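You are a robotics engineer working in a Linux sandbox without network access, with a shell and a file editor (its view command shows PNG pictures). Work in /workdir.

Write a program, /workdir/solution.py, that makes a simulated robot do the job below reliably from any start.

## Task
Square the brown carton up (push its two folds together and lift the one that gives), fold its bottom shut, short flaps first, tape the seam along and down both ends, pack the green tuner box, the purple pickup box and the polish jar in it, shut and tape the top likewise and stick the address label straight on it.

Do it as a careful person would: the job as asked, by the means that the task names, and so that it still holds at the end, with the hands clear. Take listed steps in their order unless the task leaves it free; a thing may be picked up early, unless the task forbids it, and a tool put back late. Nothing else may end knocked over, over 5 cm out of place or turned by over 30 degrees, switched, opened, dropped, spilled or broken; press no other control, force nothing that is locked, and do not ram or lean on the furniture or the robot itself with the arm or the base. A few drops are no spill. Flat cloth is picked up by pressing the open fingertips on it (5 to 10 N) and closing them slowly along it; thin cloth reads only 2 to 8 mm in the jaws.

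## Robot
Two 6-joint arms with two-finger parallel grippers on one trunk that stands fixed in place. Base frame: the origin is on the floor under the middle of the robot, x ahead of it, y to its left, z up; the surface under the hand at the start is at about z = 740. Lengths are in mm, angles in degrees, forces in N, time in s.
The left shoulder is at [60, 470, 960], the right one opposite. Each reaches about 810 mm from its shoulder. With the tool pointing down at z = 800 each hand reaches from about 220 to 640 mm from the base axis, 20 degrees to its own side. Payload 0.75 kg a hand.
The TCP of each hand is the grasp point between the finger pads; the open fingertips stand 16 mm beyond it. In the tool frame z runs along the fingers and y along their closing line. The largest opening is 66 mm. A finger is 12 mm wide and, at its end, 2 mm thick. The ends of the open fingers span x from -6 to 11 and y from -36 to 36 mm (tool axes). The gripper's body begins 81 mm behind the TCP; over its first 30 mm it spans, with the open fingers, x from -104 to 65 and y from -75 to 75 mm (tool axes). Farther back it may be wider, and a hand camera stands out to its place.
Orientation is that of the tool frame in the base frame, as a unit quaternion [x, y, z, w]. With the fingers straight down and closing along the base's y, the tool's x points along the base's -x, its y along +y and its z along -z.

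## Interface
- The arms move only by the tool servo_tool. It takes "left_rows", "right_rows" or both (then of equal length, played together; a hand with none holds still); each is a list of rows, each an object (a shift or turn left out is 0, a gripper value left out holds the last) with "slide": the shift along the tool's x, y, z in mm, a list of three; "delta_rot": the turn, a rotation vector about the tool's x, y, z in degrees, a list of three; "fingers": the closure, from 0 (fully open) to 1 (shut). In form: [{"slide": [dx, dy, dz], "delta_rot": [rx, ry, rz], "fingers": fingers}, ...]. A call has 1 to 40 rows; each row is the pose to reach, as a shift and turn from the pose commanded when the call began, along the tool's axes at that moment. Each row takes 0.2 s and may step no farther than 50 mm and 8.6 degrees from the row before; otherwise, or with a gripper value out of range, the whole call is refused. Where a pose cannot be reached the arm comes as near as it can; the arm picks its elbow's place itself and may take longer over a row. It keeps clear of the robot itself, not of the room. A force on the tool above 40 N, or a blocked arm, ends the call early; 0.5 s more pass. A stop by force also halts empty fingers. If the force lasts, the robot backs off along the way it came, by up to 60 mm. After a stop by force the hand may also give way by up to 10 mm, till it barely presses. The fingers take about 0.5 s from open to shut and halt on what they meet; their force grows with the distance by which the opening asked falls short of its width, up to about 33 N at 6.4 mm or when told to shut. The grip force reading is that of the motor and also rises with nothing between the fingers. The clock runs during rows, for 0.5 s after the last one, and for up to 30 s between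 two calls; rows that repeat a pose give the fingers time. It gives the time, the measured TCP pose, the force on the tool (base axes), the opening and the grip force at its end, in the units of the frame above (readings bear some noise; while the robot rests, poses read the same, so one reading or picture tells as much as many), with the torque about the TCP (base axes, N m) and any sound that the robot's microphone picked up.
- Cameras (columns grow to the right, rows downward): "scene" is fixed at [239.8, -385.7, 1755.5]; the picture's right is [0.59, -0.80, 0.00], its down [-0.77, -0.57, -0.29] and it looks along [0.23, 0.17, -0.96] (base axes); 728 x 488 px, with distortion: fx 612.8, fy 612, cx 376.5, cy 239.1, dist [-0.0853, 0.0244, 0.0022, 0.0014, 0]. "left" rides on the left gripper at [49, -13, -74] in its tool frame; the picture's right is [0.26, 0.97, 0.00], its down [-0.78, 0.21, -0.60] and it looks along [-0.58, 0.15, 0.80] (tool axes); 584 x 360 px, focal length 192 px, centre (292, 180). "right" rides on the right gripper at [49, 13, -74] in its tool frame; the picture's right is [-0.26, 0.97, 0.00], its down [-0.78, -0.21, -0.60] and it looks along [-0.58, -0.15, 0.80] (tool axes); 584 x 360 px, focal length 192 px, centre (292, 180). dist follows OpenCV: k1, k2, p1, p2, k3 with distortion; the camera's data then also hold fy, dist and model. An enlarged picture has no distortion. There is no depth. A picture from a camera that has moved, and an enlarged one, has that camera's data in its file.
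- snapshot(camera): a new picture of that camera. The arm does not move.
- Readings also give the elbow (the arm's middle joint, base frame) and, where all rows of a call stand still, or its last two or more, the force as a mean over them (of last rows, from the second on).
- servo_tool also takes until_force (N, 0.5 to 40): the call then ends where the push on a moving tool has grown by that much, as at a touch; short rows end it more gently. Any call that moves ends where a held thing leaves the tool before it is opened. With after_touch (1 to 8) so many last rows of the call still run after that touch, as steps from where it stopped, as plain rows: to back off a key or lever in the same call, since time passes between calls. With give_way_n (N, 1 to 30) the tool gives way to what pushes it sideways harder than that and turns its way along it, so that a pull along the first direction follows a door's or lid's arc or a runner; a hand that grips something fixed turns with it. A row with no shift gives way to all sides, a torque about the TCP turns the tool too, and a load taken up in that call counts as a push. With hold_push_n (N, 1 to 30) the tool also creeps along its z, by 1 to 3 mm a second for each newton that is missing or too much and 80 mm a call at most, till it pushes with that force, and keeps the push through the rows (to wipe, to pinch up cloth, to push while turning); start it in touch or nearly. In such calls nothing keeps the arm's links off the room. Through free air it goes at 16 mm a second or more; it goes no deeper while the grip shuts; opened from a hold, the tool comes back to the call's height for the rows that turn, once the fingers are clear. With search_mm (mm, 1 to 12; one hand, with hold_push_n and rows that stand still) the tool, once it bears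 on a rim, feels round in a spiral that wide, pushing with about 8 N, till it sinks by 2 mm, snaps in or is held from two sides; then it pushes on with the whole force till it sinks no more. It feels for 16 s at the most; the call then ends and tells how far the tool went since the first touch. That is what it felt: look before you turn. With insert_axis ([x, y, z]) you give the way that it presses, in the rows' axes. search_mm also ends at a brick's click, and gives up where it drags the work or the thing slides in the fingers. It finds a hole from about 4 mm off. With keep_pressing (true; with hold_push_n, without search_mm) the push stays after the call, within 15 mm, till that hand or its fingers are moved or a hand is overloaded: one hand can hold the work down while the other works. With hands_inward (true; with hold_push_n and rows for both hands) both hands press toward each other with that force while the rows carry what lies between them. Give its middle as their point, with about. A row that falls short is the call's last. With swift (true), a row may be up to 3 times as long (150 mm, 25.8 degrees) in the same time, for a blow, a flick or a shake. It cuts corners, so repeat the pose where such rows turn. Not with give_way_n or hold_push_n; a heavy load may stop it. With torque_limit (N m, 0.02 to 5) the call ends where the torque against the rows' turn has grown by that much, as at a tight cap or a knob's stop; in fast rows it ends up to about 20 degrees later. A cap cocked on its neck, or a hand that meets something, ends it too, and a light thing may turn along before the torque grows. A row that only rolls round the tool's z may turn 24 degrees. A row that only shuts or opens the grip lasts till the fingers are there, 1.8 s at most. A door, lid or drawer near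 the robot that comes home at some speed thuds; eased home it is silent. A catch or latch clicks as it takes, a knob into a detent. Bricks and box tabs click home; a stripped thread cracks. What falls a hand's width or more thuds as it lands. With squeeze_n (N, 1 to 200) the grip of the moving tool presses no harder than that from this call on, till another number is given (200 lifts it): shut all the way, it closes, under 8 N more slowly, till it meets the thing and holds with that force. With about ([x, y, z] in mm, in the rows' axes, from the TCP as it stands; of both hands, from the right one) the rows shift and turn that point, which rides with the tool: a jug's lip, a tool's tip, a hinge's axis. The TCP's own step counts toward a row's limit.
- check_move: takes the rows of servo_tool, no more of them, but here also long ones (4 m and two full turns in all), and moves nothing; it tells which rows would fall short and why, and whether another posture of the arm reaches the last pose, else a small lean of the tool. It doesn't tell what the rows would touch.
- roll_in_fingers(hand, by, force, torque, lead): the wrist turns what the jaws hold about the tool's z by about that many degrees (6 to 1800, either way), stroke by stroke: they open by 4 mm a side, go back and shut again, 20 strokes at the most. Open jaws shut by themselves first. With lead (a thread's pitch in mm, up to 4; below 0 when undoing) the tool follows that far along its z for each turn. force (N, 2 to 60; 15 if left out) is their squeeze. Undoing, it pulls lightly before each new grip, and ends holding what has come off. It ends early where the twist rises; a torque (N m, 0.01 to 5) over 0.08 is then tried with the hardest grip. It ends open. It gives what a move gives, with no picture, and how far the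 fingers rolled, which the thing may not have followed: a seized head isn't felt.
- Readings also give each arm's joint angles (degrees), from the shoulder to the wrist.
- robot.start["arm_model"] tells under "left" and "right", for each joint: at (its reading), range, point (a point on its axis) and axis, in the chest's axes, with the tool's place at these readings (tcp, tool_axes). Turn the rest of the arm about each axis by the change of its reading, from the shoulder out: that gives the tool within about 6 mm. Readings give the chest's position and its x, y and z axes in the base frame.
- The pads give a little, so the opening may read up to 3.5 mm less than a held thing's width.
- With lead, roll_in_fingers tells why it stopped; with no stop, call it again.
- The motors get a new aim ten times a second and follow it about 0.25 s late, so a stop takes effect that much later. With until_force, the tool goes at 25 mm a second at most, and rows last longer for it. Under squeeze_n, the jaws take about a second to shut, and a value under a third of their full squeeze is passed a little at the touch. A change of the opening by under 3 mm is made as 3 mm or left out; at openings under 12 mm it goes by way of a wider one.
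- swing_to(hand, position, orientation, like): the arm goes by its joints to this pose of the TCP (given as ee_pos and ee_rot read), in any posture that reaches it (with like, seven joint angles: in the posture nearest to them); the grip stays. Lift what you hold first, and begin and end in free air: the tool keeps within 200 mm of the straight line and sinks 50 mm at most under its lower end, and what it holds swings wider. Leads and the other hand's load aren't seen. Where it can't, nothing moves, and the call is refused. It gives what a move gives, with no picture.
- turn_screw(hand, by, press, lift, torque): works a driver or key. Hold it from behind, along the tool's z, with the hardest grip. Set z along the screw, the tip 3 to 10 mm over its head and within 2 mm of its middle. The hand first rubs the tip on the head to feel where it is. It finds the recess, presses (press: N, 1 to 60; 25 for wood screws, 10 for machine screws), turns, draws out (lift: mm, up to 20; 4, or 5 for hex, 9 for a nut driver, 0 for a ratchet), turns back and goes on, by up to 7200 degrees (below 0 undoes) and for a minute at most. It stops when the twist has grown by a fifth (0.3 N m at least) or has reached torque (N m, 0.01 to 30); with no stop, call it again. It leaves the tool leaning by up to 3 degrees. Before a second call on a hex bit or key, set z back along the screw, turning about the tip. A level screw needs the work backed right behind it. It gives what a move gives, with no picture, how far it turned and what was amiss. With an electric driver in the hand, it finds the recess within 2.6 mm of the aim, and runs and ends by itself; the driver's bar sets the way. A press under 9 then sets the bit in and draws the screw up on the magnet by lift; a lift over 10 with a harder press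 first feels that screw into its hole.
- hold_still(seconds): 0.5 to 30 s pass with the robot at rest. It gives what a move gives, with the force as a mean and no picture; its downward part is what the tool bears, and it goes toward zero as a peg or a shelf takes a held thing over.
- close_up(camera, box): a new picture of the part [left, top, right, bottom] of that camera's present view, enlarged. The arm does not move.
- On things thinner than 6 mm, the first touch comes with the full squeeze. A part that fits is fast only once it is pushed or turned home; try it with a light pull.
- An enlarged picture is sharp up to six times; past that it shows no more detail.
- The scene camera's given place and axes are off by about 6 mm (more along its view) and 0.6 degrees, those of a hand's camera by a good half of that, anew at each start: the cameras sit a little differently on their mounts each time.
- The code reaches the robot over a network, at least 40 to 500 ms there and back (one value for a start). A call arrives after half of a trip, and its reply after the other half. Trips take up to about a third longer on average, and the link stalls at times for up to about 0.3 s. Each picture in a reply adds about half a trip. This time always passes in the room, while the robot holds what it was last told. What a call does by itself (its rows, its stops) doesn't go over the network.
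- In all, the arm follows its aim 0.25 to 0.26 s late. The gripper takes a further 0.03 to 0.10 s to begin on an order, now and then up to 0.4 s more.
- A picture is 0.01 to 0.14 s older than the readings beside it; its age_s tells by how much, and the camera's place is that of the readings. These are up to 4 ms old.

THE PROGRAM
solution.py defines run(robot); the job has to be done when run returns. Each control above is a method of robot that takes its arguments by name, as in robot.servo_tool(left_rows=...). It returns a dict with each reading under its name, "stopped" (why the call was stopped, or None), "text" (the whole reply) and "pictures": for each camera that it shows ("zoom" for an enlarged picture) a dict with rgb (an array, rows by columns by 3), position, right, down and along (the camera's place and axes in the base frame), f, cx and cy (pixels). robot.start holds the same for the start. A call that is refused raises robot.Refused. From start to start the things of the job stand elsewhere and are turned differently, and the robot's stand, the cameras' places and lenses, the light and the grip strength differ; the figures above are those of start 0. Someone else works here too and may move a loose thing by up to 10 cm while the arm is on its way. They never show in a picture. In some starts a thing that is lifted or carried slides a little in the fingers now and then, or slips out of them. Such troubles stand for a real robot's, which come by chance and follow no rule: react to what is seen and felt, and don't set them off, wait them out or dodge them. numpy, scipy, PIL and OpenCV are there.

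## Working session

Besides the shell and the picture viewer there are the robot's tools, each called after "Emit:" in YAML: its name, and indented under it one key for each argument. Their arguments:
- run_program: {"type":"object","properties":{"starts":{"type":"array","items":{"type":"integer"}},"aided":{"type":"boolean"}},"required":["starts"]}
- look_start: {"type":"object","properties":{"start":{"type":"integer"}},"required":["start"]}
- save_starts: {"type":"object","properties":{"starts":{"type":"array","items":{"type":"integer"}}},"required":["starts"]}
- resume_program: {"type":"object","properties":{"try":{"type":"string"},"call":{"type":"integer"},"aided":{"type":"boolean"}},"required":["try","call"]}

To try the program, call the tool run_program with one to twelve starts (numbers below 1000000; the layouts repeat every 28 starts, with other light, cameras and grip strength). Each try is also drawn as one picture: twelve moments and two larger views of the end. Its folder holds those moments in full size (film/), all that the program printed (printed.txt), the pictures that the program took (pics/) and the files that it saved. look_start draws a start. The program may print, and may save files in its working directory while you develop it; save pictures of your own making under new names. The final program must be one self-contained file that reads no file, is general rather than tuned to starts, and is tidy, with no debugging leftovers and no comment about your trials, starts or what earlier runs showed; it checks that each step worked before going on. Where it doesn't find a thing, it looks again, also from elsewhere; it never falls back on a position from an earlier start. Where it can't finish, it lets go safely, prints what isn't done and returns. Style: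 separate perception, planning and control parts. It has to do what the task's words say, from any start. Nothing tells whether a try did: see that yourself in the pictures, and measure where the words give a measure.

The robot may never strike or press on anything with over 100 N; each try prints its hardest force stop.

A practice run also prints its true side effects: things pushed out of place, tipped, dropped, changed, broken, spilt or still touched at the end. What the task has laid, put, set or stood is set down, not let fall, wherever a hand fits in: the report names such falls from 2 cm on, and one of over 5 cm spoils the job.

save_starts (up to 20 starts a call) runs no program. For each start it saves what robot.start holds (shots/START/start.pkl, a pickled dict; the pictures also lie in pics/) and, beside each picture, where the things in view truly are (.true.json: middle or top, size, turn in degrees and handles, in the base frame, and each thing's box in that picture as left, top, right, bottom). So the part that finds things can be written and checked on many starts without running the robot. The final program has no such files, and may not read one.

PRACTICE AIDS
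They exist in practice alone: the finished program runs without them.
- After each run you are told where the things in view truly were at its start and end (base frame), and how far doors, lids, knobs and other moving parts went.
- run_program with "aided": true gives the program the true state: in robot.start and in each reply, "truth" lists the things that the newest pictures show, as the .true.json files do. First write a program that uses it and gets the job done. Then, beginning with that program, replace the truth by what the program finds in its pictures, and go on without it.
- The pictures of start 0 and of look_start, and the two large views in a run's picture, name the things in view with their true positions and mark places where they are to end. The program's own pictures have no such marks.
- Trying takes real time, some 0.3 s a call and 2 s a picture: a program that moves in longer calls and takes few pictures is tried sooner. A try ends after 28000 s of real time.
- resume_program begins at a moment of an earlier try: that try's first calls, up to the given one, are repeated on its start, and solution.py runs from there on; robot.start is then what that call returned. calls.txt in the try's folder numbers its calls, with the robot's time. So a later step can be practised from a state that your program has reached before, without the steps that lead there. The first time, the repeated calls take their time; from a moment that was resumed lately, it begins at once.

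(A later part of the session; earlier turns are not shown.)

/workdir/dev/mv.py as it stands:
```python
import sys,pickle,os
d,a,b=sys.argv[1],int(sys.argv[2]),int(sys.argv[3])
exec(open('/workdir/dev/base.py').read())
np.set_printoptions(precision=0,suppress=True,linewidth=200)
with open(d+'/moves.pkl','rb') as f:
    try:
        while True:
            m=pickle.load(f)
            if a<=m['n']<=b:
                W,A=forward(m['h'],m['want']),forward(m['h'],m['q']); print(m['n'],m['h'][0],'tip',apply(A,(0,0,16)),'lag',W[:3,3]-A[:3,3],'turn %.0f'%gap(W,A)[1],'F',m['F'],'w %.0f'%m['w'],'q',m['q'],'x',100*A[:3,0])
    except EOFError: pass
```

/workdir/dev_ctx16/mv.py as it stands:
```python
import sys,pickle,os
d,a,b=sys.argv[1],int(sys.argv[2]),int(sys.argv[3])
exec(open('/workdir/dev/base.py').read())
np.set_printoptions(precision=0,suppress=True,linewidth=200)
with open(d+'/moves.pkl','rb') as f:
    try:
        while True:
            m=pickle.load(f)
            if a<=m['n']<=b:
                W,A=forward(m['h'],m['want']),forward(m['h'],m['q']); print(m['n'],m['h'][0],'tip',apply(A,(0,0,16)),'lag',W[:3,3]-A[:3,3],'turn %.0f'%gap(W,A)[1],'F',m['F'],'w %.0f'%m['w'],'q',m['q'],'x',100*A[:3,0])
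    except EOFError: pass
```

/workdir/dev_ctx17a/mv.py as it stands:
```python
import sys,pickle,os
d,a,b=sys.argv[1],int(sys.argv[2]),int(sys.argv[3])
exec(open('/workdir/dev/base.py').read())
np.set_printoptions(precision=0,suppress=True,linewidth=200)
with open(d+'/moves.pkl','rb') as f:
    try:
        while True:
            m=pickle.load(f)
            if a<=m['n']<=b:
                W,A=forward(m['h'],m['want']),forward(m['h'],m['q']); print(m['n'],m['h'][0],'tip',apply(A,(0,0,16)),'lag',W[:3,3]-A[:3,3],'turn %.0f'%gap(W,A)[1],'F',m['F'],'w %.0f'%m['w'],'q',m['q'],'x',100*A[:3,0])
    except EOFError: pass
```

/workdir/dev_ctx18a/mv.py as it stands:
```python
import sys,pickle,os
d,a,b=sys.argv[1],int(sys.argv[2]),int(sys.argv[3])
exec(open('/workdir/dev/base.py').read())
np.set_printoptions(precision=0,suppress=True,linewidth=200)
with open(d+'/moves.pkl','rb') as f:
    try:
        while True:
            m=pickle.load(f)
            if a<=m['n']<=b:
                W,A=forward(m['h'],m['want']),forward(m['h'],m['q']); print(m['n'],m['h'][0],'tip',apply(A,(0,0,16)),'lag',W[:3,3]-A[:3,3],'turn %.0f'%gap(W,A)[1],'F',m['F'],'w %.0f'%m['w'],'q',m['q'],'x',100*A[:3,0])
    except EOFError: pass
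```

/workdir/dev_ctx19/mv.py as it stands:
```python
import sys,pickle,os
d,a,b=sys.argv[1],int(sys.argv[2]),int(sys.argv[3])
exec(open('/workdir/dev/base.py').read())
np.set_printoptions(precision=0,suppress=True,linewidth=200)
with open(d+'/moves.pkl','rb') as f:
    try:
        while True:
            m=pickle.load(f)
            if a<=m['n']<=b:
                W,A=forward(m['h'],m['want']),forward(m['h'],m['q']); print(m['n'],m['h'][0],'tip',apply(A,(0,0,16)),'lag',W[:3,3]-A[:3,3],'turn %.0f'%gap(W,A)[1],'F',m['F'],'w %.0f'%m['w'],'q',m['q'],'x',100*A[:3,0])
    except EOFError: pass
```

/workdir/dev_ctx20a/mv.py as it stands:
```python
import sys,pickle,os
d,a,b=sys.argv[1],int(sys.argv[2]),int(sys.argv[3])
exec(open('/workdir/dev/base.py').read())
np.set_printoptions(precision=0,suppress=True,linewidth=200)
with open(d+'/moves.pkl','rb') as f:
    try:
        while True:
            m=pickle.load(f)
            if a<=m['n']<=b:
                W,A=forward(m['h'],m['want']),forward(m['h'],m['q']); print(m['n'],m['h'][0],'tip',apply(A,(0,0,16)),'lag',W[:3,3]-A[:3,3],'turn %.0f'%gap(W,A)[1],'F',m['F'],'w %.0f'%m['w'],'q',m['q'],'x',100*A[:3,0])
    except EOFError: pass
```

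```bash
cd /workdir; sed -n 520,1000p dev/job.py
```

```text
            self.follow_carton()
            H = self.carton.hinge('back')
            rig.move('right', high_pinch(H, grasp, 50, 50) @ pose((0, 0, -45)), high_pinch(H, grasp, 50, 50), mm=12)
            rig.grip('right', 1)
            if self.holds('right', CARD):
                return H
            rig.grip('right', 0.35)
        raise Trouble('the back flap could not be taken over')

    def hand_over(self, low, pin, high):
        """The left hand bends the back flap over the short ones and leaves it to the right one; gives its hinge."""
        rig, lifted = self.rig, pin_path(self.carton, pin)[1]
        held = self.bend_back(low)
        rig.move('right', lifted, shifted(lifted, 30 * Z - 45 * held[:3, 0]), mm=20, push=0 * Z)
        H = self.take_over(high)
        rows = [(10, 0), (18, 0), (26, 0)] + [(26, back) for back in (5, 10, 17, 25, 35, 47, 60)]
        path = [low_pinch(held, low, PINCH_FOLD - 3, *row) for row in rows]
        path += [shifted(path[-1], x * H[:3, 0]) for x in (10, 20, 30, 40)] + [shifted(path[-1], 40 * H[:3, 0] + z * Z) for z in (20, 40, 60)]
        rig.play({'left': path, 'right': [high_pinch(H, high, 54, 54)]}, {'left': [1 - row[0] / 66 for row in rows]},
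                 push={'left': np.zeros((len(path), 3)), 'right': -4 * Z}, loose=True)
        self.busy.remove('left')
        return H

    def flatten(self, hand, H, grasp, rows, force):
        """Takes a hand on a long flap through rows of the flap's angle, the hand's turn and the opening, and presses."""
        self.rig.play({hand: [high_pinch(H, grasp, *row) for row in rows]}, {hand: [1 - row[2] / 66 * (row[2] > CARD) for row in rows]},
                      push={hand: [np.interp(row[0], (0, 54, 66, 91), (0, 4, 10, 13)) * -Z for row in rows]}, loose=True)
        self.press_down(hand, self.rig.goal(hand), force, force + 3)
        if self.rig.arm[hand].lag[2] > 9:
            raise Trouble('a long flap has slipped away')

    def fold_long(self, H, back, front):
        """Each hand lays its long flap flat while the other one keeps the carton from sliding; the left one ends on both."""
        self.take_flap('left', 'front', lambda: (front[:3], front_flap_path(self.carton, front)), FROM_THE_END)
        for rows in (FLATTENING + TILTING, SHUTTING):
            self.flatten('right', H, back, rows, 13)
        self.carton.values[[4, 6, 7]] = 90
        self.follow_carton()
        H = self.carton.hinge('front')
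        H = shifted(H, (self.rig.at('left') - high_pinch(H, front, 0, 0))[:3, 3] @ H[:3, 0] * H[:3, 0])
        self.flatten('left', H, front, [(a, a, CARD) for a in range(0, 56, 6)] + FLATTENING + STRADDLING, 19)
        self.carton.values[5] = 90

    def close_flaps(self):
        """Folds the short flaps and then the long ones; the left hand stays on the seam."""
        rig, blocks = self.rig, self.blocks('carton')
        if self.carton.z == Carton.TOP_UP:
            self.watch('left')
            self.spread('right', 'front', self.take_front())
            self.leave_flap('right')
        spot = plan_work(self.carton.z, blocks, self.carton.values[:2])
        there = standing(spot, self.carton.z)
        back, pin = best(BACK_GRASPS, lambda g: back_flap_cost(there, g, blocks), 'fold the back flap', 12), plan_pin(there, blocks)
        hold, way = best(FRONT_GRASPS, lambda g: front_flap_cost(there, g, blocks), 'fold the front flap', 12), plan_high_pinch(there, pin, blocks)
        grasp = self.take_right(spot, arm_blocks('left', posture('left', back_flap_path(there, back)[0]))[2:])
        self.pull_square(there, back, grasp)
        self.spread('left', 'back', back)
        self.fold_right(grasp)
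        self.take_flap('right', 'back', lambda: (best(BACK_HOLDS, lambda g: holding_cost(self.carton, g, blocks), 'hold the carton', 12), ()), FROM_NEAR)
        self.fold_left(back)
        self.leave_flap('right', FROM_NEAR)
        self.pin_right(pin)
        self.fold_long(self.hand_over(back, pin, way), way, hold)
        clear = rig.goal('right') @ pose(-35 * Z)
        rig.move('right', shifted(rig.goal('right'), 2 * Z), push=0 * Z)
        rig.move('right', clear, shifted(clear, 60 * Z), mm=12)
        self.busy.remove('right')

    def pick_gun(self):
        """Takes the tape gun up; gives the frame in which it was found lying."""
        rig, gun, arm, found = self.rig, self.things['tape gun'], self.rig.arm['right'], []
        for _ in range(2 * TRIES):
            before = gun.frame
            T = plan_gun(before, GUN_GRASP)
            self.travel('right', shifted(T, 110 * Z), 0.2, [T])
            if not self.see('right', gun) or gap(before, gun.frame)[0] > 20 or gap(before, gun.frame)[1] > 10:
                continue
            T, self.on_gun, found = gun.frame @ inv(before) @ T, GUN_GRASP, found + [gun.frame]
            if rig.lower('right', *(shifted(T, height * Z) for height in (45, 20, 0))):
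                arm.load, arm.point = [(3, apply(inv(GUN_GRASP), (-15, -8, 0)), 3 * Z)], apply(inv(GUN_GRASP), ROLLER)
                self.held['right'] = apply(inv(GUN_GRASP), GUN)
                if self.lift('right', GUN_WIDTH, [shifted(T, 110 * Z)]):
                    return found[0]
            rig.move('right', shifted(T, 110 * Z))
        raise Trouble('the tape gun could not be taken up')

    def take_gun(self, U):
        """Brings the tape gun to the carton's right end; gives the frame in which it lay."""
        found, path = [], gun_path(U, TAPE_START + TAPE_OVER + TAPE_MIDDLE + TAPE_ALONG)
        for _ in range(TRIES):
            found.append(self.pick_gun())
            if self.carry('right', self.things['tape gun'], GUN_WIDTH, gun_pose(U, *GUN_SHOWN[0]), path):
                return found[0]
        raise Trouble('the tape gun keeps slipping')

    def return_gun(self, home):
        gun = self.things['tape gun']
        for _ in range(TRIES):
            T = plan_gun(home, self.on_gun)
            if self.carry('right', gun, GUN_WIDTH, shifted(T, 110 * Z), [T]):
                self.put('right', T, 0.2)
                gun.values, gun.z = vec(*home[:2, 3], heading(home[:, 0])), TABLE
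                self.see('right', gun)
            shift, turn = gap(gun.frame, home)
            if shift < 22 and turn < 14:
                return
            self.pick_gun()
        raise Trouble('the tape gun could not be put back')

    def see_gun(self, U):
        """Shows the gun to the cameras beside the carton's right end, to learn how it lies in the fingers."""
        rig = self.rig
        for row in GUN_SHOWN:
            rig.move('right', gun_pose(U, *row, self.on_gun), mm=15)
            views = [self.sight.view(camera) for camera in ('left', 'scene')]
            for view in views:
                view.hide(self.carton.solids, 3)
            grasp, agreement = fit_gun(views, rig.at('right'), self.on_gun)
            if agreement > 0.35:
                self.on_gun = grasp
                return
        raise Trouble('the tape gun is not to be seen in the hand')

    def heard(self, sound):
        return bool(re.search(r'heard:.*\b' + sound, self.rig.reply['text']))

    def roll(self, U, rows, step=6.0):
        """Takes the roller through some rows."""
        arm, tool = self.rig.arm['right'], pose(-ROLLER) @ self.on_gun
        path, pushes = [arm.goal @ inv(tool)], [arm.push]
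        for x, z, lean, along, up in rows:
            T, push = gun_pose(U, x, z, lean, pose(ROLLER)), U[:3, :3] @ vec(along, 0, up)
            n = max(len(line(path[-1], T, step, 4)), int(np.linalg.norm(push - pushes[-1]) / 3) + 1)
            path += [blend(path[-1], T, (i + 1) / n) for i in range(n)]
            pushes += list(np.linspace(pushes[-1], push, n + 1)[1:])
        self.rig.play({'right': [T @ tool for T in path[1:]]}, push={'right': pushes[1:]}, loose=True)

    def roller(self, U):
        return apply(inv(U) @ self.rig.at('right') @ inv(self.on_gun), ROLLER)

    def feel_wall(self, U, row, slack):
        """Presses the roller on an end wall; gives the seam's frame, set right by where that wall is met."""
        self.roll(U, [row], 4)
        for most in (8, 4):
            off = self.roller(U)[0] - row[0]
            if abs(off) < slack:
                break
            U = shifted(U, np.clip(off, -most, most) * U[:3, 0])
            self.roll(U, [row], 4)
        return U

    def start_tape(self, U):
        """Presses the tape's end on the right end wall, and rolls up that wall."""
        rig = self.rig
        rig.move('right', *gun_path(U, TAPE_START, self.on_gun), mm=15, push=0 * Z)
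        rig.trim('right')
        for _ in range(3):
            self.roll(U, [(*TAPE_UP[0][:3], 0, 0)], 4)
            U = self.feel_wall(U, TAPE_UP[0], 3.5)
            self.roll(U, TAPE_UP[1:], 4)
            if self.heard('rip'):
                return U
            self.roll(U, TAPE_AGAIN)
            U = shifted(U, 4 * U[:3, 0])
        raise Trouble('the tape would not catch')

    def climb_on(self, U):
        """Takes the roller over the right end's edge, against the tape's pull, and on to the seam's middle."""
        for lift in (0, 7, 14):
            self.roll(shifted(U, lift * Z), TAPE_OVER[:-1])
            self.roll(U, TAPE_OVER[-1:])
            x, _, z = self.roller(U)
            if x > TAPE_OVER[-1][0] - 2 and z > 3:
                return self.roll(U, TAPE_MIDDLE)
        raise Trouble('the tape gun does not get onto the seam')

    def climb_off(self, U):
        """Rolls on till the roller has sunk over the left end's edge; gives the seam's frame, set right by that edge."""
        self.roll(U, TAPE_ALONG[1:], 7)
        x, *rest = TAPE_ALONG[-1]
        top = self.roller(U)[2]
        while self.roller(U)[2] > top - 4.5 and x < 150:
            top, x = max(top, self.roller(U)[2]), x + 4
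            self.roll(U, [(x, *rest)])
        U = shifted(U, (self.roller(U)[0] - TAPE_DOWN[0][0]) * U[:3, 0])
        for _ in range(4):
            self.roll(U, TAPE_DOWN[:1], 4)
            if self.roller(U)[2] < TAPE_DOWN[0][1] + 3:
                break
            U = shifted(U, 4 * U[:3, 0])
        return U

    def end_tape(self, U):
        """Rolls down the left end wall and cuts the tape."""
        for attempt in range(3):
            if attempt:
                U = shifted(U, -4 * U[:3, 0])
                self.roll(U, TAPE_DOWN[1:2], 4)
            U = self.feel_wall(U, TAPE_DOWN[1], 2.5)
            self.roll(U, TAPE_DOWN[2:], 4)
            if self.heard('rip') and self.roller(U)[0] > TAPE_DOWN[-1][0] - 6.5:
                break
        for row in TAPE_CUT:
            self.roll(U, [row])
            if self.heard('snap'):
                break
        self.rig.move('right', shifted(self.rig.goal('right'), 25 * U[:3, 0] + 10 * Z), push=0 * Z, mm=8)
        self.rig.move('right', *gun_path(U, TAPE_OFF, self.on_gun), mm=20)
        self.rig.arm['right'].bias[:] = 0

    def hold_seam(self):
        """The left hand presses on both long flaps at the seam's left end."""
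        blocks = self.blocks('carton')
        grasp = best(FRONT_GRASPS, lambda g: front_flap_cost(self.carton, g, blocks), 'hold the seam', 12)
        T = high_pinch(self.carton.hinge('front'), grasp, *STRADDLING[-1])
        self.travel('left', shifted(T, 40 * Z), 1 - STRADDLING[-1][2] / 66, [T])
        self.busy.append('left')
        self.rig.move('left', shifted(T, 10 * Z), mm=15)
        self.press_down('left', T, 19, 22)

    def steady(self, point, way):
        """The left hand goes from the seam to press on the back flap beside the gun's way."""
        rig = self.rig
        over, near, on = (reaching(self.carton.seam, np.add(point, d), way) for d in ((20, -10, 25), (0, 0, 6), (0, 0, -2)))
        rig.move('left', shifted(rig.goal('left'), 10 * Z), push=0 * Z, mm=3)
        rig.move('left', shifted(rig.goal('left'), 10 * Z + 25 * self.carton.seam[:3, 0]), mm=15)
        rig.move('left', over, near, fingers=1)
        rig.move('left', on, mm=2, push=-16 * Z)

    def lay_tape(self):
        """Draws a strip from the right end wall to the left one. The left hand stays on the seam till the tape holds it."""
        rig, U = self.rig, self.carton.seam
        steadying = plan_steadying(self.carton, self.blocks('carton'))
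        if 'left' not in self.busy:
            self.hold_seam()
        home = self.take_gun(U)
        self.see_gun(U)
        self.climb_on(self.start_tape(U))
        self.steady(*steadying)
        self.roll(U, TAPE_ALONG[:1])
        self.follow_carton(apply(rig.at('right') @ inv(self.on_gun), ROLL), apply(rig.at('right') @ inv(self.on_gun), STRIP))
        self.end_tape(self.climb_off(self.carton.seam))
        self.busy.remove('left')
        rig.move('left', shifted(rig.goal('left'), 50 * Z), push=0 * Z)
        self.return_gun(home)

    def tape(self):
        """Tapes the seam, till the cameras see the tape all along it and down both ends."""
        self.watch('right')
        self.see_carton()
        for _ in range(3):
            self.lay_tape()
            for hand in HANDS:
                self.face(hand, heading(-SIDE[hand] * self.carton.seam[:3, 0]), 32)
            self.see_carton(1.0)
            if tape_is_whole(self.views, self.carton):
                return
            self.slide_back()
        self.flaws.append('the tape was not seen all along a seam and down both of its ends')

    def turn_over(self):
        """Takes the carton between both hands, rolls it over and sets it down on its bottom."""
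        rig = self.rig
        for _ in range(TRIES):
            spot, rows, grasps = plan_turning(self.carton, self.blocks('carton'))
            for hand in HANDS:
                path = carrying_path(rows, hand, *grasps[hand])
                self.travel(hand, path[0], 0, path[1:])
            if self.see_carton(1.0):
                break
        start = self.carton.frame @ pose(R=rot(X, 180)) @ BALANCE
        rows = [(blend(start, rows[0][0], min(1, i / 20)) @ inv(rows[0][0]) @ M, a, b) for i, (M, a, b) in enumerate(rows)]
        paths = {h: carrying_path(rows, h, *grasps[h])[1:-1] for h in HANDS}
        inward = {h: np.array([-SIDE[h] * M[:3, 0] for M, _, _ in rows]) for h in HANDS}
        rig.both(*(shifted(paths[h][0], -16 * inward[h][0]) for h in HANDS), mm=15)
        rig.both(*(paths[h][0] for h in HANDS), mm=4)
        rig.play({h: paths[h][:1] * 4 for h in HANDS}, push={h: SQUEEZE * inward[h][0] for h in HANDS})
        for a, b in ((1, 21), (21, 29), (29, 61), (61, 73)):
            rig.play({h: paths[h][a:b] for h in HANDS}, push={h: SQUEEZE * inward[h][a:b] for h in HANDS}, loose=True)
        for height in (22, 14, 7, 1, -4):
            rig.both(*(shifted(paths[h][-1], height * Z) for h in HANDS), mm=4, loose=True)
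            if sum(rig.arm[h].lag[2] for h in HANDS) < -12:
                break
        ends = {h: shifted(rig.goal(h), -rig.arm[h].lag[2] * Z) for h in HANDS}
        rig.both(*(shifted(ends[h], -12 * inward[h][-1]) for h in HANDS), mm=3, push=dict.fromkeys(HANDS, 0 * Z), loose=True)
        rig.both(*(shifted(ends[h], -20 * inward[h][-1] + 45 * Z) for h in HANDS), mm=15)
        self.things['carton'] = standing(spot, Carton.TOP_UP)
        self.watch(*HANDS)
        self.see_carton()

    def set_in(self, thing, grasp, turn):
        """Lowers a held thing into the carton; tells whether it is in there."""
        rig = self.rig
        for _ in range(TRIES):
            path = packing_path(packed_frame(self.carton, thing.name, turn) @ grasp)
            if not self.carry('right', thing, ITEMS[thing.name][1], path[0], path):
                return self.carton.blocks[0].distance(thing.frame[:3, 3] + 20 * Z) < 0
            if self.see_carton():
                path = packing_path(packed_frame(self.carton, thing.name, turn) @ grasp)
                rig.trim('right')
                through = rig.lower('right', *path[:-1], shifted(path[-1], 16 * Z)) or not self.holds('right', ITEMS[thing.name][1])
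                if through:
                    self.put('right', path[-1])
                rig.move('right', path[0], mm=20)
                if through:
                    return True
        raise Trouble('the %s does not go into the carton' % thing.name)

    def pack(self):
        """Takes the things from the platform and sets them in the carton."""
        inside = []
        self.move_to_work()
        for name in PACKING:
            thing = self.things[name]
            self.watch('left')
            for _ in range(TRIES):
                grasp, _, turn = self.pick('right', thing, packings('right', self.carton, name, wall_blocks(self.carton) + inside))
                if self.set_in(thing, grasp, turn):
                    break
            else:
                raise Trouble('the %s keeps slipping' % name)
            thing.values = None
            inside.append(standing_block(packed_frame(self.carton, name, turn), ITEMS[name]))

    def see_label(self, F):
        return fit_label([self.sight.view(camera) for camera in HANDS + ('scene',)], F)

    def take_label(self):
        """Pinches the label where it stands out from the feeder, peels it off and brings it over the carton; gives how to lay it."""
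        rig, feeder = self.rig, self.things['label feeder']
        for attempt in range(TRIES):
            if not locate([self.look_at('left', apply(feeder.frame, ON_FEEDER[:3, 3]), 240)], feeder, feeder.values[:2], 30):
                self.look_for('left', feeder, feeder.values[:2], 160)
            pinch, slope, *laying = plan_label(feeder, self.carton, self.blocks('label feeder', 'carton'))
            path = peeling_path(feeder.frame @ ON_FEEDER, pinch, slope)
            self.travel('left', path[0], 0.55, path)
            off, agreement = self.see_label(feeder.frame @ ON_FEEDER)
            if attempt == 0 and (agreement < 0.4 or np.hypot(*off[:2]) > 8):
                continue
            rig.move('left', path[1], mm=15)
            rig.trim('left')
            rig.move('left', path[2], mm=6)
            rig.grip('left', 1)
            rig.move('left', *path[3:5], mm=3, loose=True)
            rig.move('left', path[5], mm=10, loose=True)
            self.held['left'] = lattice((-55, 65), (0,), (16, 75))
            path = laying_path(label_place(self.carton, laying[1]), pinch, laying[0])
            self.travel('left', path[0], then=path)
            if self.see_label(feeder.frame @ ON_FEEDER)[1] < 0.5:
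                return pinch, *laying
            self.held['left'], rig.arm['left'].bias[:] = None, 0
        raise Trouble('the label could not be peeled off')

    def dab(self, F, way, points):
        """The right hand's fingertips press on a label at points that are each given by x and the jaws' opening."""
        steps = [(x, opening, z, force) for x, opening in points for z, force in ((9, 0), (9, 0), (4, 0), (0, 3), (-1, 8), (-1, 8), (-1, 8), (9, 0))]
        self.rig.play({'right': [reaching(F, (x, 0, z), way) for x, _, z, _ in steps]}, {'right': [1 - s[1] / 66 for s in steps]},
                      push={'right': [-s[3] * Z for s in steps]}, loose=True)

    def label(self):
        """Lays the label on the carton's top, square to its edges, and presses it on."""
        rig = self.rig
        self.slide_back()
        self.watch('right')
        pinch, slope, shift = self.take_label()
        self.follow_carton()
        F = label_place(self.carton, shift)
        path = laying_path(F, pinch, slope)
        way = plan_dabbing(F, path[4])
        self.travel('right', reaching(F, (50, 0, 110), way), 0)
        rig.move('left', *path[:2], mm=12)
        rig.trim('left')
        rig.move('left', path[1])
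        off, agreement = self.see_label(rig.at('left') @ inv(label_pose(pose(), pinch, 0)))
        if agreement > 0.6:
            path = laying_path(F @ inv(pose((*off[:2], 0), rz(off[5]))), pinch, slope)
        rig.move('left', *path[1:5], mm=2.5, loose=True)
        rig.move('right', reaching(F, (14, 0, 20), way), mm=15)
        self.dab(F, way, [(14, 58), (14, 30), (14, 0)])
        rig.move('right', reaching(F, (8, 0, 4), way), reaching(F, (8, 0, -1), way), mm=3, push=-8 * Z)
        rig.move('left', shifted(path[4], 5 * Z), fingers=0.82, loose=True)
        rig.move('left', path[5], mm=3, loose=True)
        rig.move('left', path[6], mm=15, loose=True)
        self.held['left'], rig.arm['left'].bias[:] = None, 0
        rig.move('right', reaching(F, (8, 0, 9), way), push=0 * Z)
        self.dab(F, way, [(0, 0), (0, 30), (0, 58), (-14, 58), (-14, 30), (-14, 0)])
        rig.move('right', reaching(F, (12, 0, 90), way), fingers=0, loose=True)
        self.watch(*HANDS)
        off, agreement = self.see_label(F)
        if agreement < 0.4 or abs(off[5]) > 10:
            raise Trouble('the label is not seen to lie straight on the carton')

    def let_go(self):
        """Puts what is held back where it was taken, opens the hands and lifts them clear."""
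        for hand, T in self.taken.items():
            if T is None:
                self.rig.grip(hand, 0.3, push={hand: 0 * Z}, loose=True)
            self.rig.move(hand, shifted(self.rig.goal(hand), 70 * Z), mm=12, push=0 * Z, loose=True)
        for hand, T in self.taken.items():
            if T is not None:
                self.travel(hand, shifted(T, 90 * Z), then=[T])
                self.put(hand, T)
```

```bash
cd /workdir; tail -40 runs/099_start35/log.txt | cut -c1-260; echo; tail -45 runs/099_start50/log.txt | cut -c1-260
```

```text
   follow #263 0.82 391,-197,30,92,90,91,90,92 err 2,4,0,0
  gun #264 U0 114,3,11 phi 49 lag 0,-3,0 w 22 rip rip
  gun #265 U0 117,3,11 phi 49 lag 0,-2,1 w 22
  gun #266 U0 121,2,11 phi 49 lag 0,-2,1 w 22
  gun #267 U0 127,2,11 phi 49 lag -1,-2,1 w 22
  gun #268 U0 130,2,11 phi 49 lag -1,-2,1 w 22
  gun #269 U0 143,7,-3 phi 48 lag -5,-4,12 w 22
  gun #270 U4 143,2,-9 phi 55 lag 1,-2,-1 w 22
  gun #271 U4 133,2,-14 phi 59 lag 4,0,-1 w 22 rip
  gun #272 U1 134,3,-18 phi 60 lag 3,-1,4 w 22
  gun #273 U1 131,3,-51 phi 56 lag 5,1,5 w 23 rip
  gun #274 U1 132,4,-52 phi 44 lag 4,0,5 w 23 snap
plan reach the tape gun 0 0.0
[put] #283 t=549 | R 522,-557,861 lag 1,-3,2 F -2,1,-8 w 53
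   see #289 0.91 391,-198,30,93,90,91,90,92 err 1,3,0,1
  TAPE True R 43,40,39,39,39,37,32,1,0 L 75,79,80,77,75,77,78,11,2 T min 55
     ~ tape done #294 t=562 cpu 3: C 314,-248,875 y-60.0 t90; wall 92; Blrfb 90,90,90,90
plan turn the carton ov (2.3 (430 -140 12) ((391,-198,852 -1 0) (393,-195,852 -0.965 0) (394,- 2.3
   see #299 0.78 388,-197,29,92,90,91,90,91 err -1,4,-1,0
   see #318 0.88 434,-138,14,89,1,1,2,8 err 2,11,0,-3
     ~ turn_over done #319 t=629 cpu 5: C 517,-125,792 y-76.0 t90; wall 92; Blrfb 89,89,-,-; Tlrfb 0,0,8,0
plan find room to work (440 -200 30) 1.3
plan fold the right fla (10 -15 0) 0.2
   see #324 0.90 435,-136,14,88,1,2,1,9 err 3,13,0,-4
   see #332 0.92 436,-197,30,88,2,2,0,10 err 1,12,1,-4
plan reach the polish j (0,0,26 0.15 -40) 1.2
plan reach the polish j (0,0,26 0.075 120) 1.2
   see #348 0.94 437,-197,30,88,3,2,-1,10 err 2,11,1,-4
[BLOCKED] #351 t=700 | R 471,-252,845 lag -3,1,-11 F 2,2,10 w 48
   see #356 0.93 437,-197,30,88,3,2,-1,10 err 2,11,1,-4
[BLOCKED] #359 t=710 | R 475,-249,845 lag -7,-2,-11 F 5,3,13 w 48
   see #364 0.94 437,-198,30,88,3,2,-1,9 err 2,11,1,-4
[BLOCKED] #367 t=720 | R 473,-250,846 lag -5,-1,-12 F 4,3,11 w 48
   see #372 0.94 437,-197,30,88,3,2,-1,9 err 2,11,1,-4
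[BLOCKED] #375 t=729 | R 474,-250,845 lag -6,-2,-12 F 4,2,11 w 48
   see #380 0.94 437,-197,30,88,3,2,-1,9 err 2,11,1,-4
[BLOCKED] #383 t=739 | R 474,-249,845 lag -6,-2,-11 F 5,4,12 w 48
FAILED pack #384 Trouble('the polish jar does not go into the carton') set_in:2452 < pack:2463 < run:2637
     ~ end C 511,-163,792 y-61.0 t90; wall 92; Blrfb -,89,90,90; Tlrfb 0,0,7,0
[end] #385 t=741 | L 403,75,1086 lag -2,3,3 F -1,0,0 w 66 | R 466,-251,982 lag 1,0,1 F -1,0,-8 w 48

  err tape  -8,-4,0 label 3,-6,-1 leafl ? green 3,-1,-1 purpl 0,-2,-2 polis 4,0,0 carton -2,-3,-1,0 | [ 1.  -0.3 -0.1 -0.7 -1.  -0.3] [ 0.7  0.3  0.1  1.1 -0.6  1.1]
     ~ survey done #30 t=77 cpu 3: C 500,-168,742 y-115.0 t0; wall 2
plan reach the green tu (0,0,26 0) 0.0
[put] #45 t=123 | L 8,-80,905 lag 2,-1,-2 F 0,1,-7 w 66 q 95,45,47,0,88,95
plan reach the polish j (0,0,26 0) 0.0
plan reach the polish j (0,0,26 0) 0.0
[put] #60 t=156 | L 9,2,903 lag 2,-2,0 F 0,2,-7 w 66 q 96,26,81,0,73,96
plan reach the purple p (-28,0,26 0.262) 0.3
   !69 stopped in row 10 (left hand): the held thing left the tool; the commanded pose is now the measured one
  LOST purple pickup box 312,15,893
plan reach the purple p (0,0,26 0) 0.0
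plan reach the purple p (0,0,26 0) 0.0
plan reach the purple p (0,0,26 0) 0.0
plan reach the purple p (0,0,26 0) 0.0
plan reach the purple p (0,0,26 0) 0.0
plan reach the purple p (0,0,26 0) 0.0
plan reach the purple p (0,0,26 0) 0.0
plan reach the purple p (0,0,26 0) 0.0
    129 heard: thud, thud
   locate #130 purple pickup box False -74,-207,8
   locate #132 purple pickup box False -74,-207,8
   locate #133 purple pickup box False -74,-207,8
   locate #135 purple pickup box False -74,-207,8
   locate #136 purple pickup box False -74,-207,8
   locate #138 purple pickup box False -74,-207,8
   locate #139 purple pickup box False -74,-207,8
   locate #141 purple pickup box False -74,-207,8
   locate #142 purple pickup box False -74,-207,8
FAILED clear_table #142 Trouble('the purple pickup box is not to be seen') look_for:1708 < see:1714 < pick:1748 < store:1795 < clear_table:1813
     ~ end C 500,-168,742 y-115.0 t0; wall 2
[end] #143 t=294 | L 232,195,1128 lag 0,0,2 F 6,-7,6 w 66 | R 315,-543,1098 lag -2,0,3 F -1,0,0 w 66
```

```bash
cd /workdir; python3 dev/mv.py runs/099_start50 60 130 | cut -c1-200; ls runs/099_start50 runs/099_start50/film; cat runs/099_start50/calls.txt | sed -n 60,85p | cut -c1-200
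```

```text
60 l tip [  9.   2. 903.] lag [ 2. -2. -0.] turn 0 F [-0.  2. -7.] w 66 q [96. 26. 81. -0. 73. 96.] x [-100.    0.   -0.]
61 l tip [378.  11. 857.] lag [-0. -2. -3.] turn 0 F [-8. 15. -0.] w 66 q [ 61.  43.  60. -15.  73.  80.] x [-93. -25. -26.]
63 l tip [381.  12. 820.] lag [ 0. -2.  0.] turn 0 F [-4.  6.  3.] w 66 q [ 61.  47.  62. -16.  69.  82.] x [-93. -26. -26.]
64 l tip [385.  13. 798.] lag [-1. -2. -3.] turn 0 F [ 1. -3.  3.] w 66 q [ 60.  49.  62. -16.  66.  82.] x [-93. -26. -26.]
65 l tip [388.  13. 775.] lag [-0. -1. -3.] turn 0 F [ 1. -4.  4.] w 66 q [ 60.  51.  62. -16.  64.  83.] x [-93. -26. -26.]
66 l tip [389.  16. 751.] lag [ 1. -3. -1.] turn 1 F [-9. 14.  4.] w 66 q [ 60.  54.  62. -17.  62.  83.] x [-93. -26. -26.]
67 l tip [391.  14. 751.] lag [-0. -2. -0.] turn 0 F [-3.  2.  7.] w 52 q [ 60.  54.  62. -17.  62.  83.] x [-93. -26. -26.]
68 l tip [406.  33. 832.] lag [ 2. -2.  4.] turn 1 F [-0.  1. -9.] w 52 q [ 57.  45.  62. -15.  69.  78.] x [-93. -27. -25.]
70 l tip [ 33.  79. 910.] lag [ 1.  3. -7.] turn 2 F [ 2. -1.  3.] w 0 q [  86.   11.  104.   15.   66. -100.] x [ 97.  -0. -24.]
72 l tip [ 33.  85. 902.] lag [ 0. -3.  2.] turn 1 F [-1.  2.  2.] w 66 q [  86.   12.  104.   17.   67. -101.] x [ 96.   0. -26.]
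73 l tip [ 275.  112. 1004.] lag [-1. -1.  2.] turn 0 F [ 0. -2. -6.] w 66 q [ 59.  -1. 101.   1.  61.  -3.] x [-46.  83. -32.]
75 l tip [324.  -3. 857.] lag [-1. -1. -2.] turn 0 F [-10.  16.  -1.] w 66 q [61. 43. 59. -0. 77.  9.] x [-62.  79.  -0.]
77 l tip [332.  23. 855.] lag [-1. -2. -0.] turn 0 F [ 10. -17.  -1.] w 66 q [ 59.  39.  67.  -0.  74. 109.] x [-64. -77.  -0.]
79 l tip [315.  45. 855.] lag [-1. -1.  0.] turn 0 F [  9. -14.  -1.] w 66 q [ 59.  34.  77.  -0.  69. 109.] x [-65. -76.  -0.]
81 l tip [322.  35. 822.] lag [-0. -2. -2.] turn 1 F [-8. 11.  2.] w 66 q [ 59.  38.  75.  -0.  66. 108.] x [-66. -75.  -0.]
82 l tip [323.  35. 797.] lag [-1. -2. -2.] turn 0 F [ 2. -2.  4.] w 66 q [ 59.  41.  76.  -0.  63. 108.] x [-65. -76.  -0.]
83 l tip [324.  35. 774.] lag [-1. -1. -2.] turn 0 F [ 2. -2.  3.] w 66 q [ 59.  43.  77.  -0.  60. 108.] x [-65. -76.  -0.]
84 l tip [324.  35. 752.] lag [-1. -1. -2.] turn 0 F [ 2. -2.  4.] w 66 q [ 59.  45.  77.  -0.  57. 108.] x [-65. -76.  -0.]
85 l tip [323.  35. 751.] lag [-1. -2. -1.] turn 0 F [ 2. -4.  6.] w 38 q [ 59.  45.  77.  -0.  57. 108.] x [-65. -76.  -1.]
86 l tip [323.  35. 751.] lag [-1. -2. -1.] turn 0 F [ 3. -3.  7.] w 37 q [ 59.  45.  77.  -0.  57. 108.] x [-65. -76.  -0.]
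87 l tip [323.  35. 751.] lag [-1. -2. -1.] turn 0 F [ 1. -3.  0.] w 66 q [ 59.  45.  77.  -0.  57. 108.] x [-65. -76.  -0.]
88 l tip [322.  36. 856.] lag [ 1. -3. -1.] turn 0 F [-1.  2. -6.] w 66 q [ 59.  36.  73.  -0.  71. 108.] x [-65. -76.  -1.]
89 l tip [322.  36. 857.] lag [ 0. -2. -2.] turn 0 F [ 2. -3. -5.] w 66 q [ 59.  36.  73.  -0.  71. 108.] x [-65. -76.  -1.]
91 l tip [320.  39. 822.] lag [-1. -2. -2.] turn 1 F [ 0. -3.  4.] w 66 q [ 59.  37.  77.  -0.  65. 111.] x [-62. -79.  -0.]
92 l tip [320.  40. 797.] lag [-0. -3. -2.] turn 0 F [ 2. -2.  4.] w 66 q [ 59.  39.  79.  -0.  62. 111.] x [-62. -79.  -0.]
93 l tip [320.  40. 774.] lag [-0. -2. -2.] turn 0 F [-0. -1.  3.] w 66 q [ 59.  42.  79.  -0.  59. 111.] x [-62. -79.  -1.]
94 l tip [320.  39. 752.] lag [-1. -2. -2.] turn 0 F [ 2. -1.  4.] w 66 q [ 59.  44.  79.  -0.  56. 111.] x [-62. -79.  -0.]
95 l tip [320.  39. 751.] lag [-0. -2. -1.] turn 0 F [ 1. -1.  5.] w 38 q [ 59.  44.  79.  -0.  56. 111.] x [-61. -79.  -0.]
96 l tip [320.  39. 751.] lag [-0. -2. -1.] turn 0 F [ 4. -5.  7.] w 38 q [ 59.  44.  79.  -0.  56. 111.] x [-61. -79.  -0.]
97 l tip [320.  38. 751.] lag [-1. -1. -1.] turn 0 F [ 1. -3.  0.] w 66 q [ 59.  44.  79.  -0.  56. 111.] x [-61. -79.  -0.]
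98 l tip [319.  38. 856.] lag [-0. -1. -1.] turn 0 F [ 0.  1. -7.] w 66 q [ 59.  35.  74.  -0.  71. 111.] x [-61. -79.  -0.]
99 l tip [319.  38. 857.] lag [-0. -0. -2.] turn 0 F [-0.  1. -6.] w 66 q [ 59.  35.  74.  -0.  71. 111.] x [-61. -79.  -0.]
101 l tip [314.  39. 823.] lag [-1. -0. -3.] turn 0 F [ 2. -4.  4.] w 66 q [ 60.  37.  78.  -0.  65. 116.] x [-55. -83.  -0.]
102 l tip [313.  39. 798.] lag [-0. -0. -3.] turn 0 F [ 2. -2.  4.] w 66 q [ 60.  39.  79.  -0.  62. 116.] x [-55. -83.  -0.]
103 l tip [313.  39. 774.] lag [-0. -1. -2.] turn 0 F [ 2. -2.  4.] w 66 q [ 60.  41.  80.  -0.  59. 116.] x [-55. -83.  -0.]
104 l tip [313.  39. 751.] lag [-0. -0. -1.] turn 0 F [ 2. -2.  4.] w 66 q [ 60.  44.  80.  -0.  56. 116.] x [-55. -83.  -0.]
105 l tip [313.  39. 751.] lag [-0. -0. -1.] turn 0 F [ 3. -3.  7.] w 38 q [ 60.  44.  80.  -0.  56. 116.] x [-55. -83.  -1.]
106 l tip [313.  39. 751.] lag [-0. -0. -1.] turn 0 F [ 3. -2.  7.] w 38 q [ 60.  44.  80.  -0.  56. 116.] x [-55. -83.  -1.]
107 l tip [313.  39. 751.] lag [ 0. -0. -1.] turn 0 F [ 1. -2.  1.] w 66 q [ 60.  44.  80.  -0.  56. 116.] x [-55. -83.  -0.]
108 l tip [311.  39. 855.] lag [ 1. -1. -0.] turn 1 F [-0.  1. -6.] w 66 q [ 60.  34.  76.  -0.  70. 116.] x [-55. -83.  -1.]
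109 l tip [312.  39. 857.] lag [ 1. -1. -2.] turn 1 F [-0.  1. -7.] w 66 q [ 60.  34.  76.  -0.  70. 116.] x [-55. -83.  -1.]
111 l tip [308.  43. 823.] lag [ 1. -2. -3.] turn 0 F [ 2. -3.  4.] w 66 q [ 60.  35.  80.  -0.  64. 120.] x [-51. -86.  -0.]
112 l tip [309.  42. 799.] lag [ 0. -1. -4.] turn 1 F [ 2. -2.  4.] w 66 q [ 60.  38.  81.  -0.  61. 120.] x [-51. -86.  -0.]
113 l tip [309.  41. 775.] lag [-0. -1. -3.] turn 1 F [ 2. -2.  4.] w 66 q [ 60.  40.  82.  -0.  58. 120.] x [-51. -86.  -0.]
114 l tip [309.  41. 752.] lag [-0. -0. -2.] turn 1 F [ 1. -3.  4.] w 66 q [ 60.  43.  82.  -0.  55. 120.] x [-51. -86.  -0.]
115 l tip [309.  41. 751.] lag [-0. -0. -1.] turn 0 F [ 2. -3.  6.] w 37 q [ 60.  43.  82.  -0.  55. 120.] x [-50. -87.   0.]
116 l tip [309.  41. 751.] lag [-0. -0. -1.] turn 0 F [ 4. -6.  8.] w 37 q [ 60.  43.  82.  -0.  55. 120.] x [-50. -87.   0.]
117 l tip [309.  41. 751.] lag [ 0. -0. -1.] turn 0 F [ 1. -2.  1.] w 66 q [ 60.  43.  82.  -0.  55. 120.] x [-50. -87.   0.]
118 l tip [308.  40. 855.] lag [ 1.  0. -0.] turn 0 F [-0.  1. -6.] w 66 q [ 60.  34.  77.  -0.  70. 120.] x [-50. -86.  -0.]
119 l tip [308.  40. 856.] lag [ 1.  1. -1.] turn 0 F [-1.  0. -6.] w 66 q [ 60.  34.  77.  -0.  70. 120.] x [-50. -86.  -0.]
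121 l tip [304.  43. 822.] lag [-1. -1. -2.] turn 0 F [ 2. -3.  4.] w 66 q [ 60.  35.  81.  -0.  64. 123.] x [-46. -89.  -0.]
122 l tip [304.  43. 797.] lag [-0. -1. -2.] turn 0 F [ 1. -1.  4.] w 66 q [ 60.  38.  82.  -0.  61. 123.] x [-47. -88.  -0.]
123 l tip [304.  43. 775.] lag [-1. -0. -3.] turn 1 F [ 3. -3.  4.] w 66 q [ 60.  40.  82.  -0.  58. 123.] x [-47. -88.  -0.]
124 l tip [304.  42. 754.] lag [-0. -0. -4.] turn 1 F [ 2. -4.  3.] w 66 q [ 60.  42.  83.  -0.  55. 123.] x [-47. -88.  -0.]
125 l tip [303.  43. 753.] lag [ 0. -0. -3.] turn 0 F [ 3. -3.  6.] w 38 q [ 60.  42.  83.  -0.  55. 123.] x [-46. -89.  -0.]
126 l tip [303.  43. 753.] lag [ 0. -0. -3.] turn 0 F [ 4. -5.  7.] w 38 q [ 60.  42.  83.  -0.  55. 123.] x [-46. -89.  -0.]
127 l tip [303.  42. 753.] lag [ 0. -0. -3.] turn 0 F [ 2. -4.  1.] w 66 q [ 60.  42.  83.  -0.  55. 123.] x [-46. -89.  -0.]
128 l tip [301.  43. 857.] lag [ 3. -1. -2.] turn 0 F [-0.  1. -7.] w 66 q [ 61.  32.  79.  -0.  69. 123.] x [-46. -89.  -0.]
129 l tip [301.  43. 859.] lag [ 2. -0. -4.] turn 0 F [-1.  1. -6.] w 66 q [ 61.  32.  79.  -0.  69. 123.] x [-46. -89.  -0.]
runs/099_start50:
calls.txt
film
film.png
log.txt
moves.pkl
notes.txt
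pics
printed.txt
solution.py
states.pkl

runs/099_start50/film:
00_0s.png
01_20s.png
02_49s.png
03_77s.png
04_93s.png
05_114s.png
06_148s.png
07_180s.png
08_215s.png
09_253s.png
10_291s.png
11_296s.png
60 155.8 s servo_tool
61 160.3 s servo_tool
62 160.7 s snapshot
63 162.3 s servo_tool
64 163.7 s servo_tool
65 165.0 s servo_tool
66 166.3 s servo_tool
67 168.0 s servo_tool
68 170.9 s servo_tool
69 174.2 s servo_tool
70 180.5 s servo_tool
71 181.6 s swing_to
72 183.5 s servo_tool
73 188.1 s servo_tool
74 188.5 s snapshot
75 193.0 s servo_tool
76 193.4 s snapshot
77 198.3 s servo_tool
78 198.7 s snapshot
79 200.8 s servo_tool
80 201.2 s snapshot
81 202.9 s servo_tool
82 204.2 s servo_tool
83 205.5 s servo_tool
84 206.8 s servo_tool
85 208.5 s servo_tool
```

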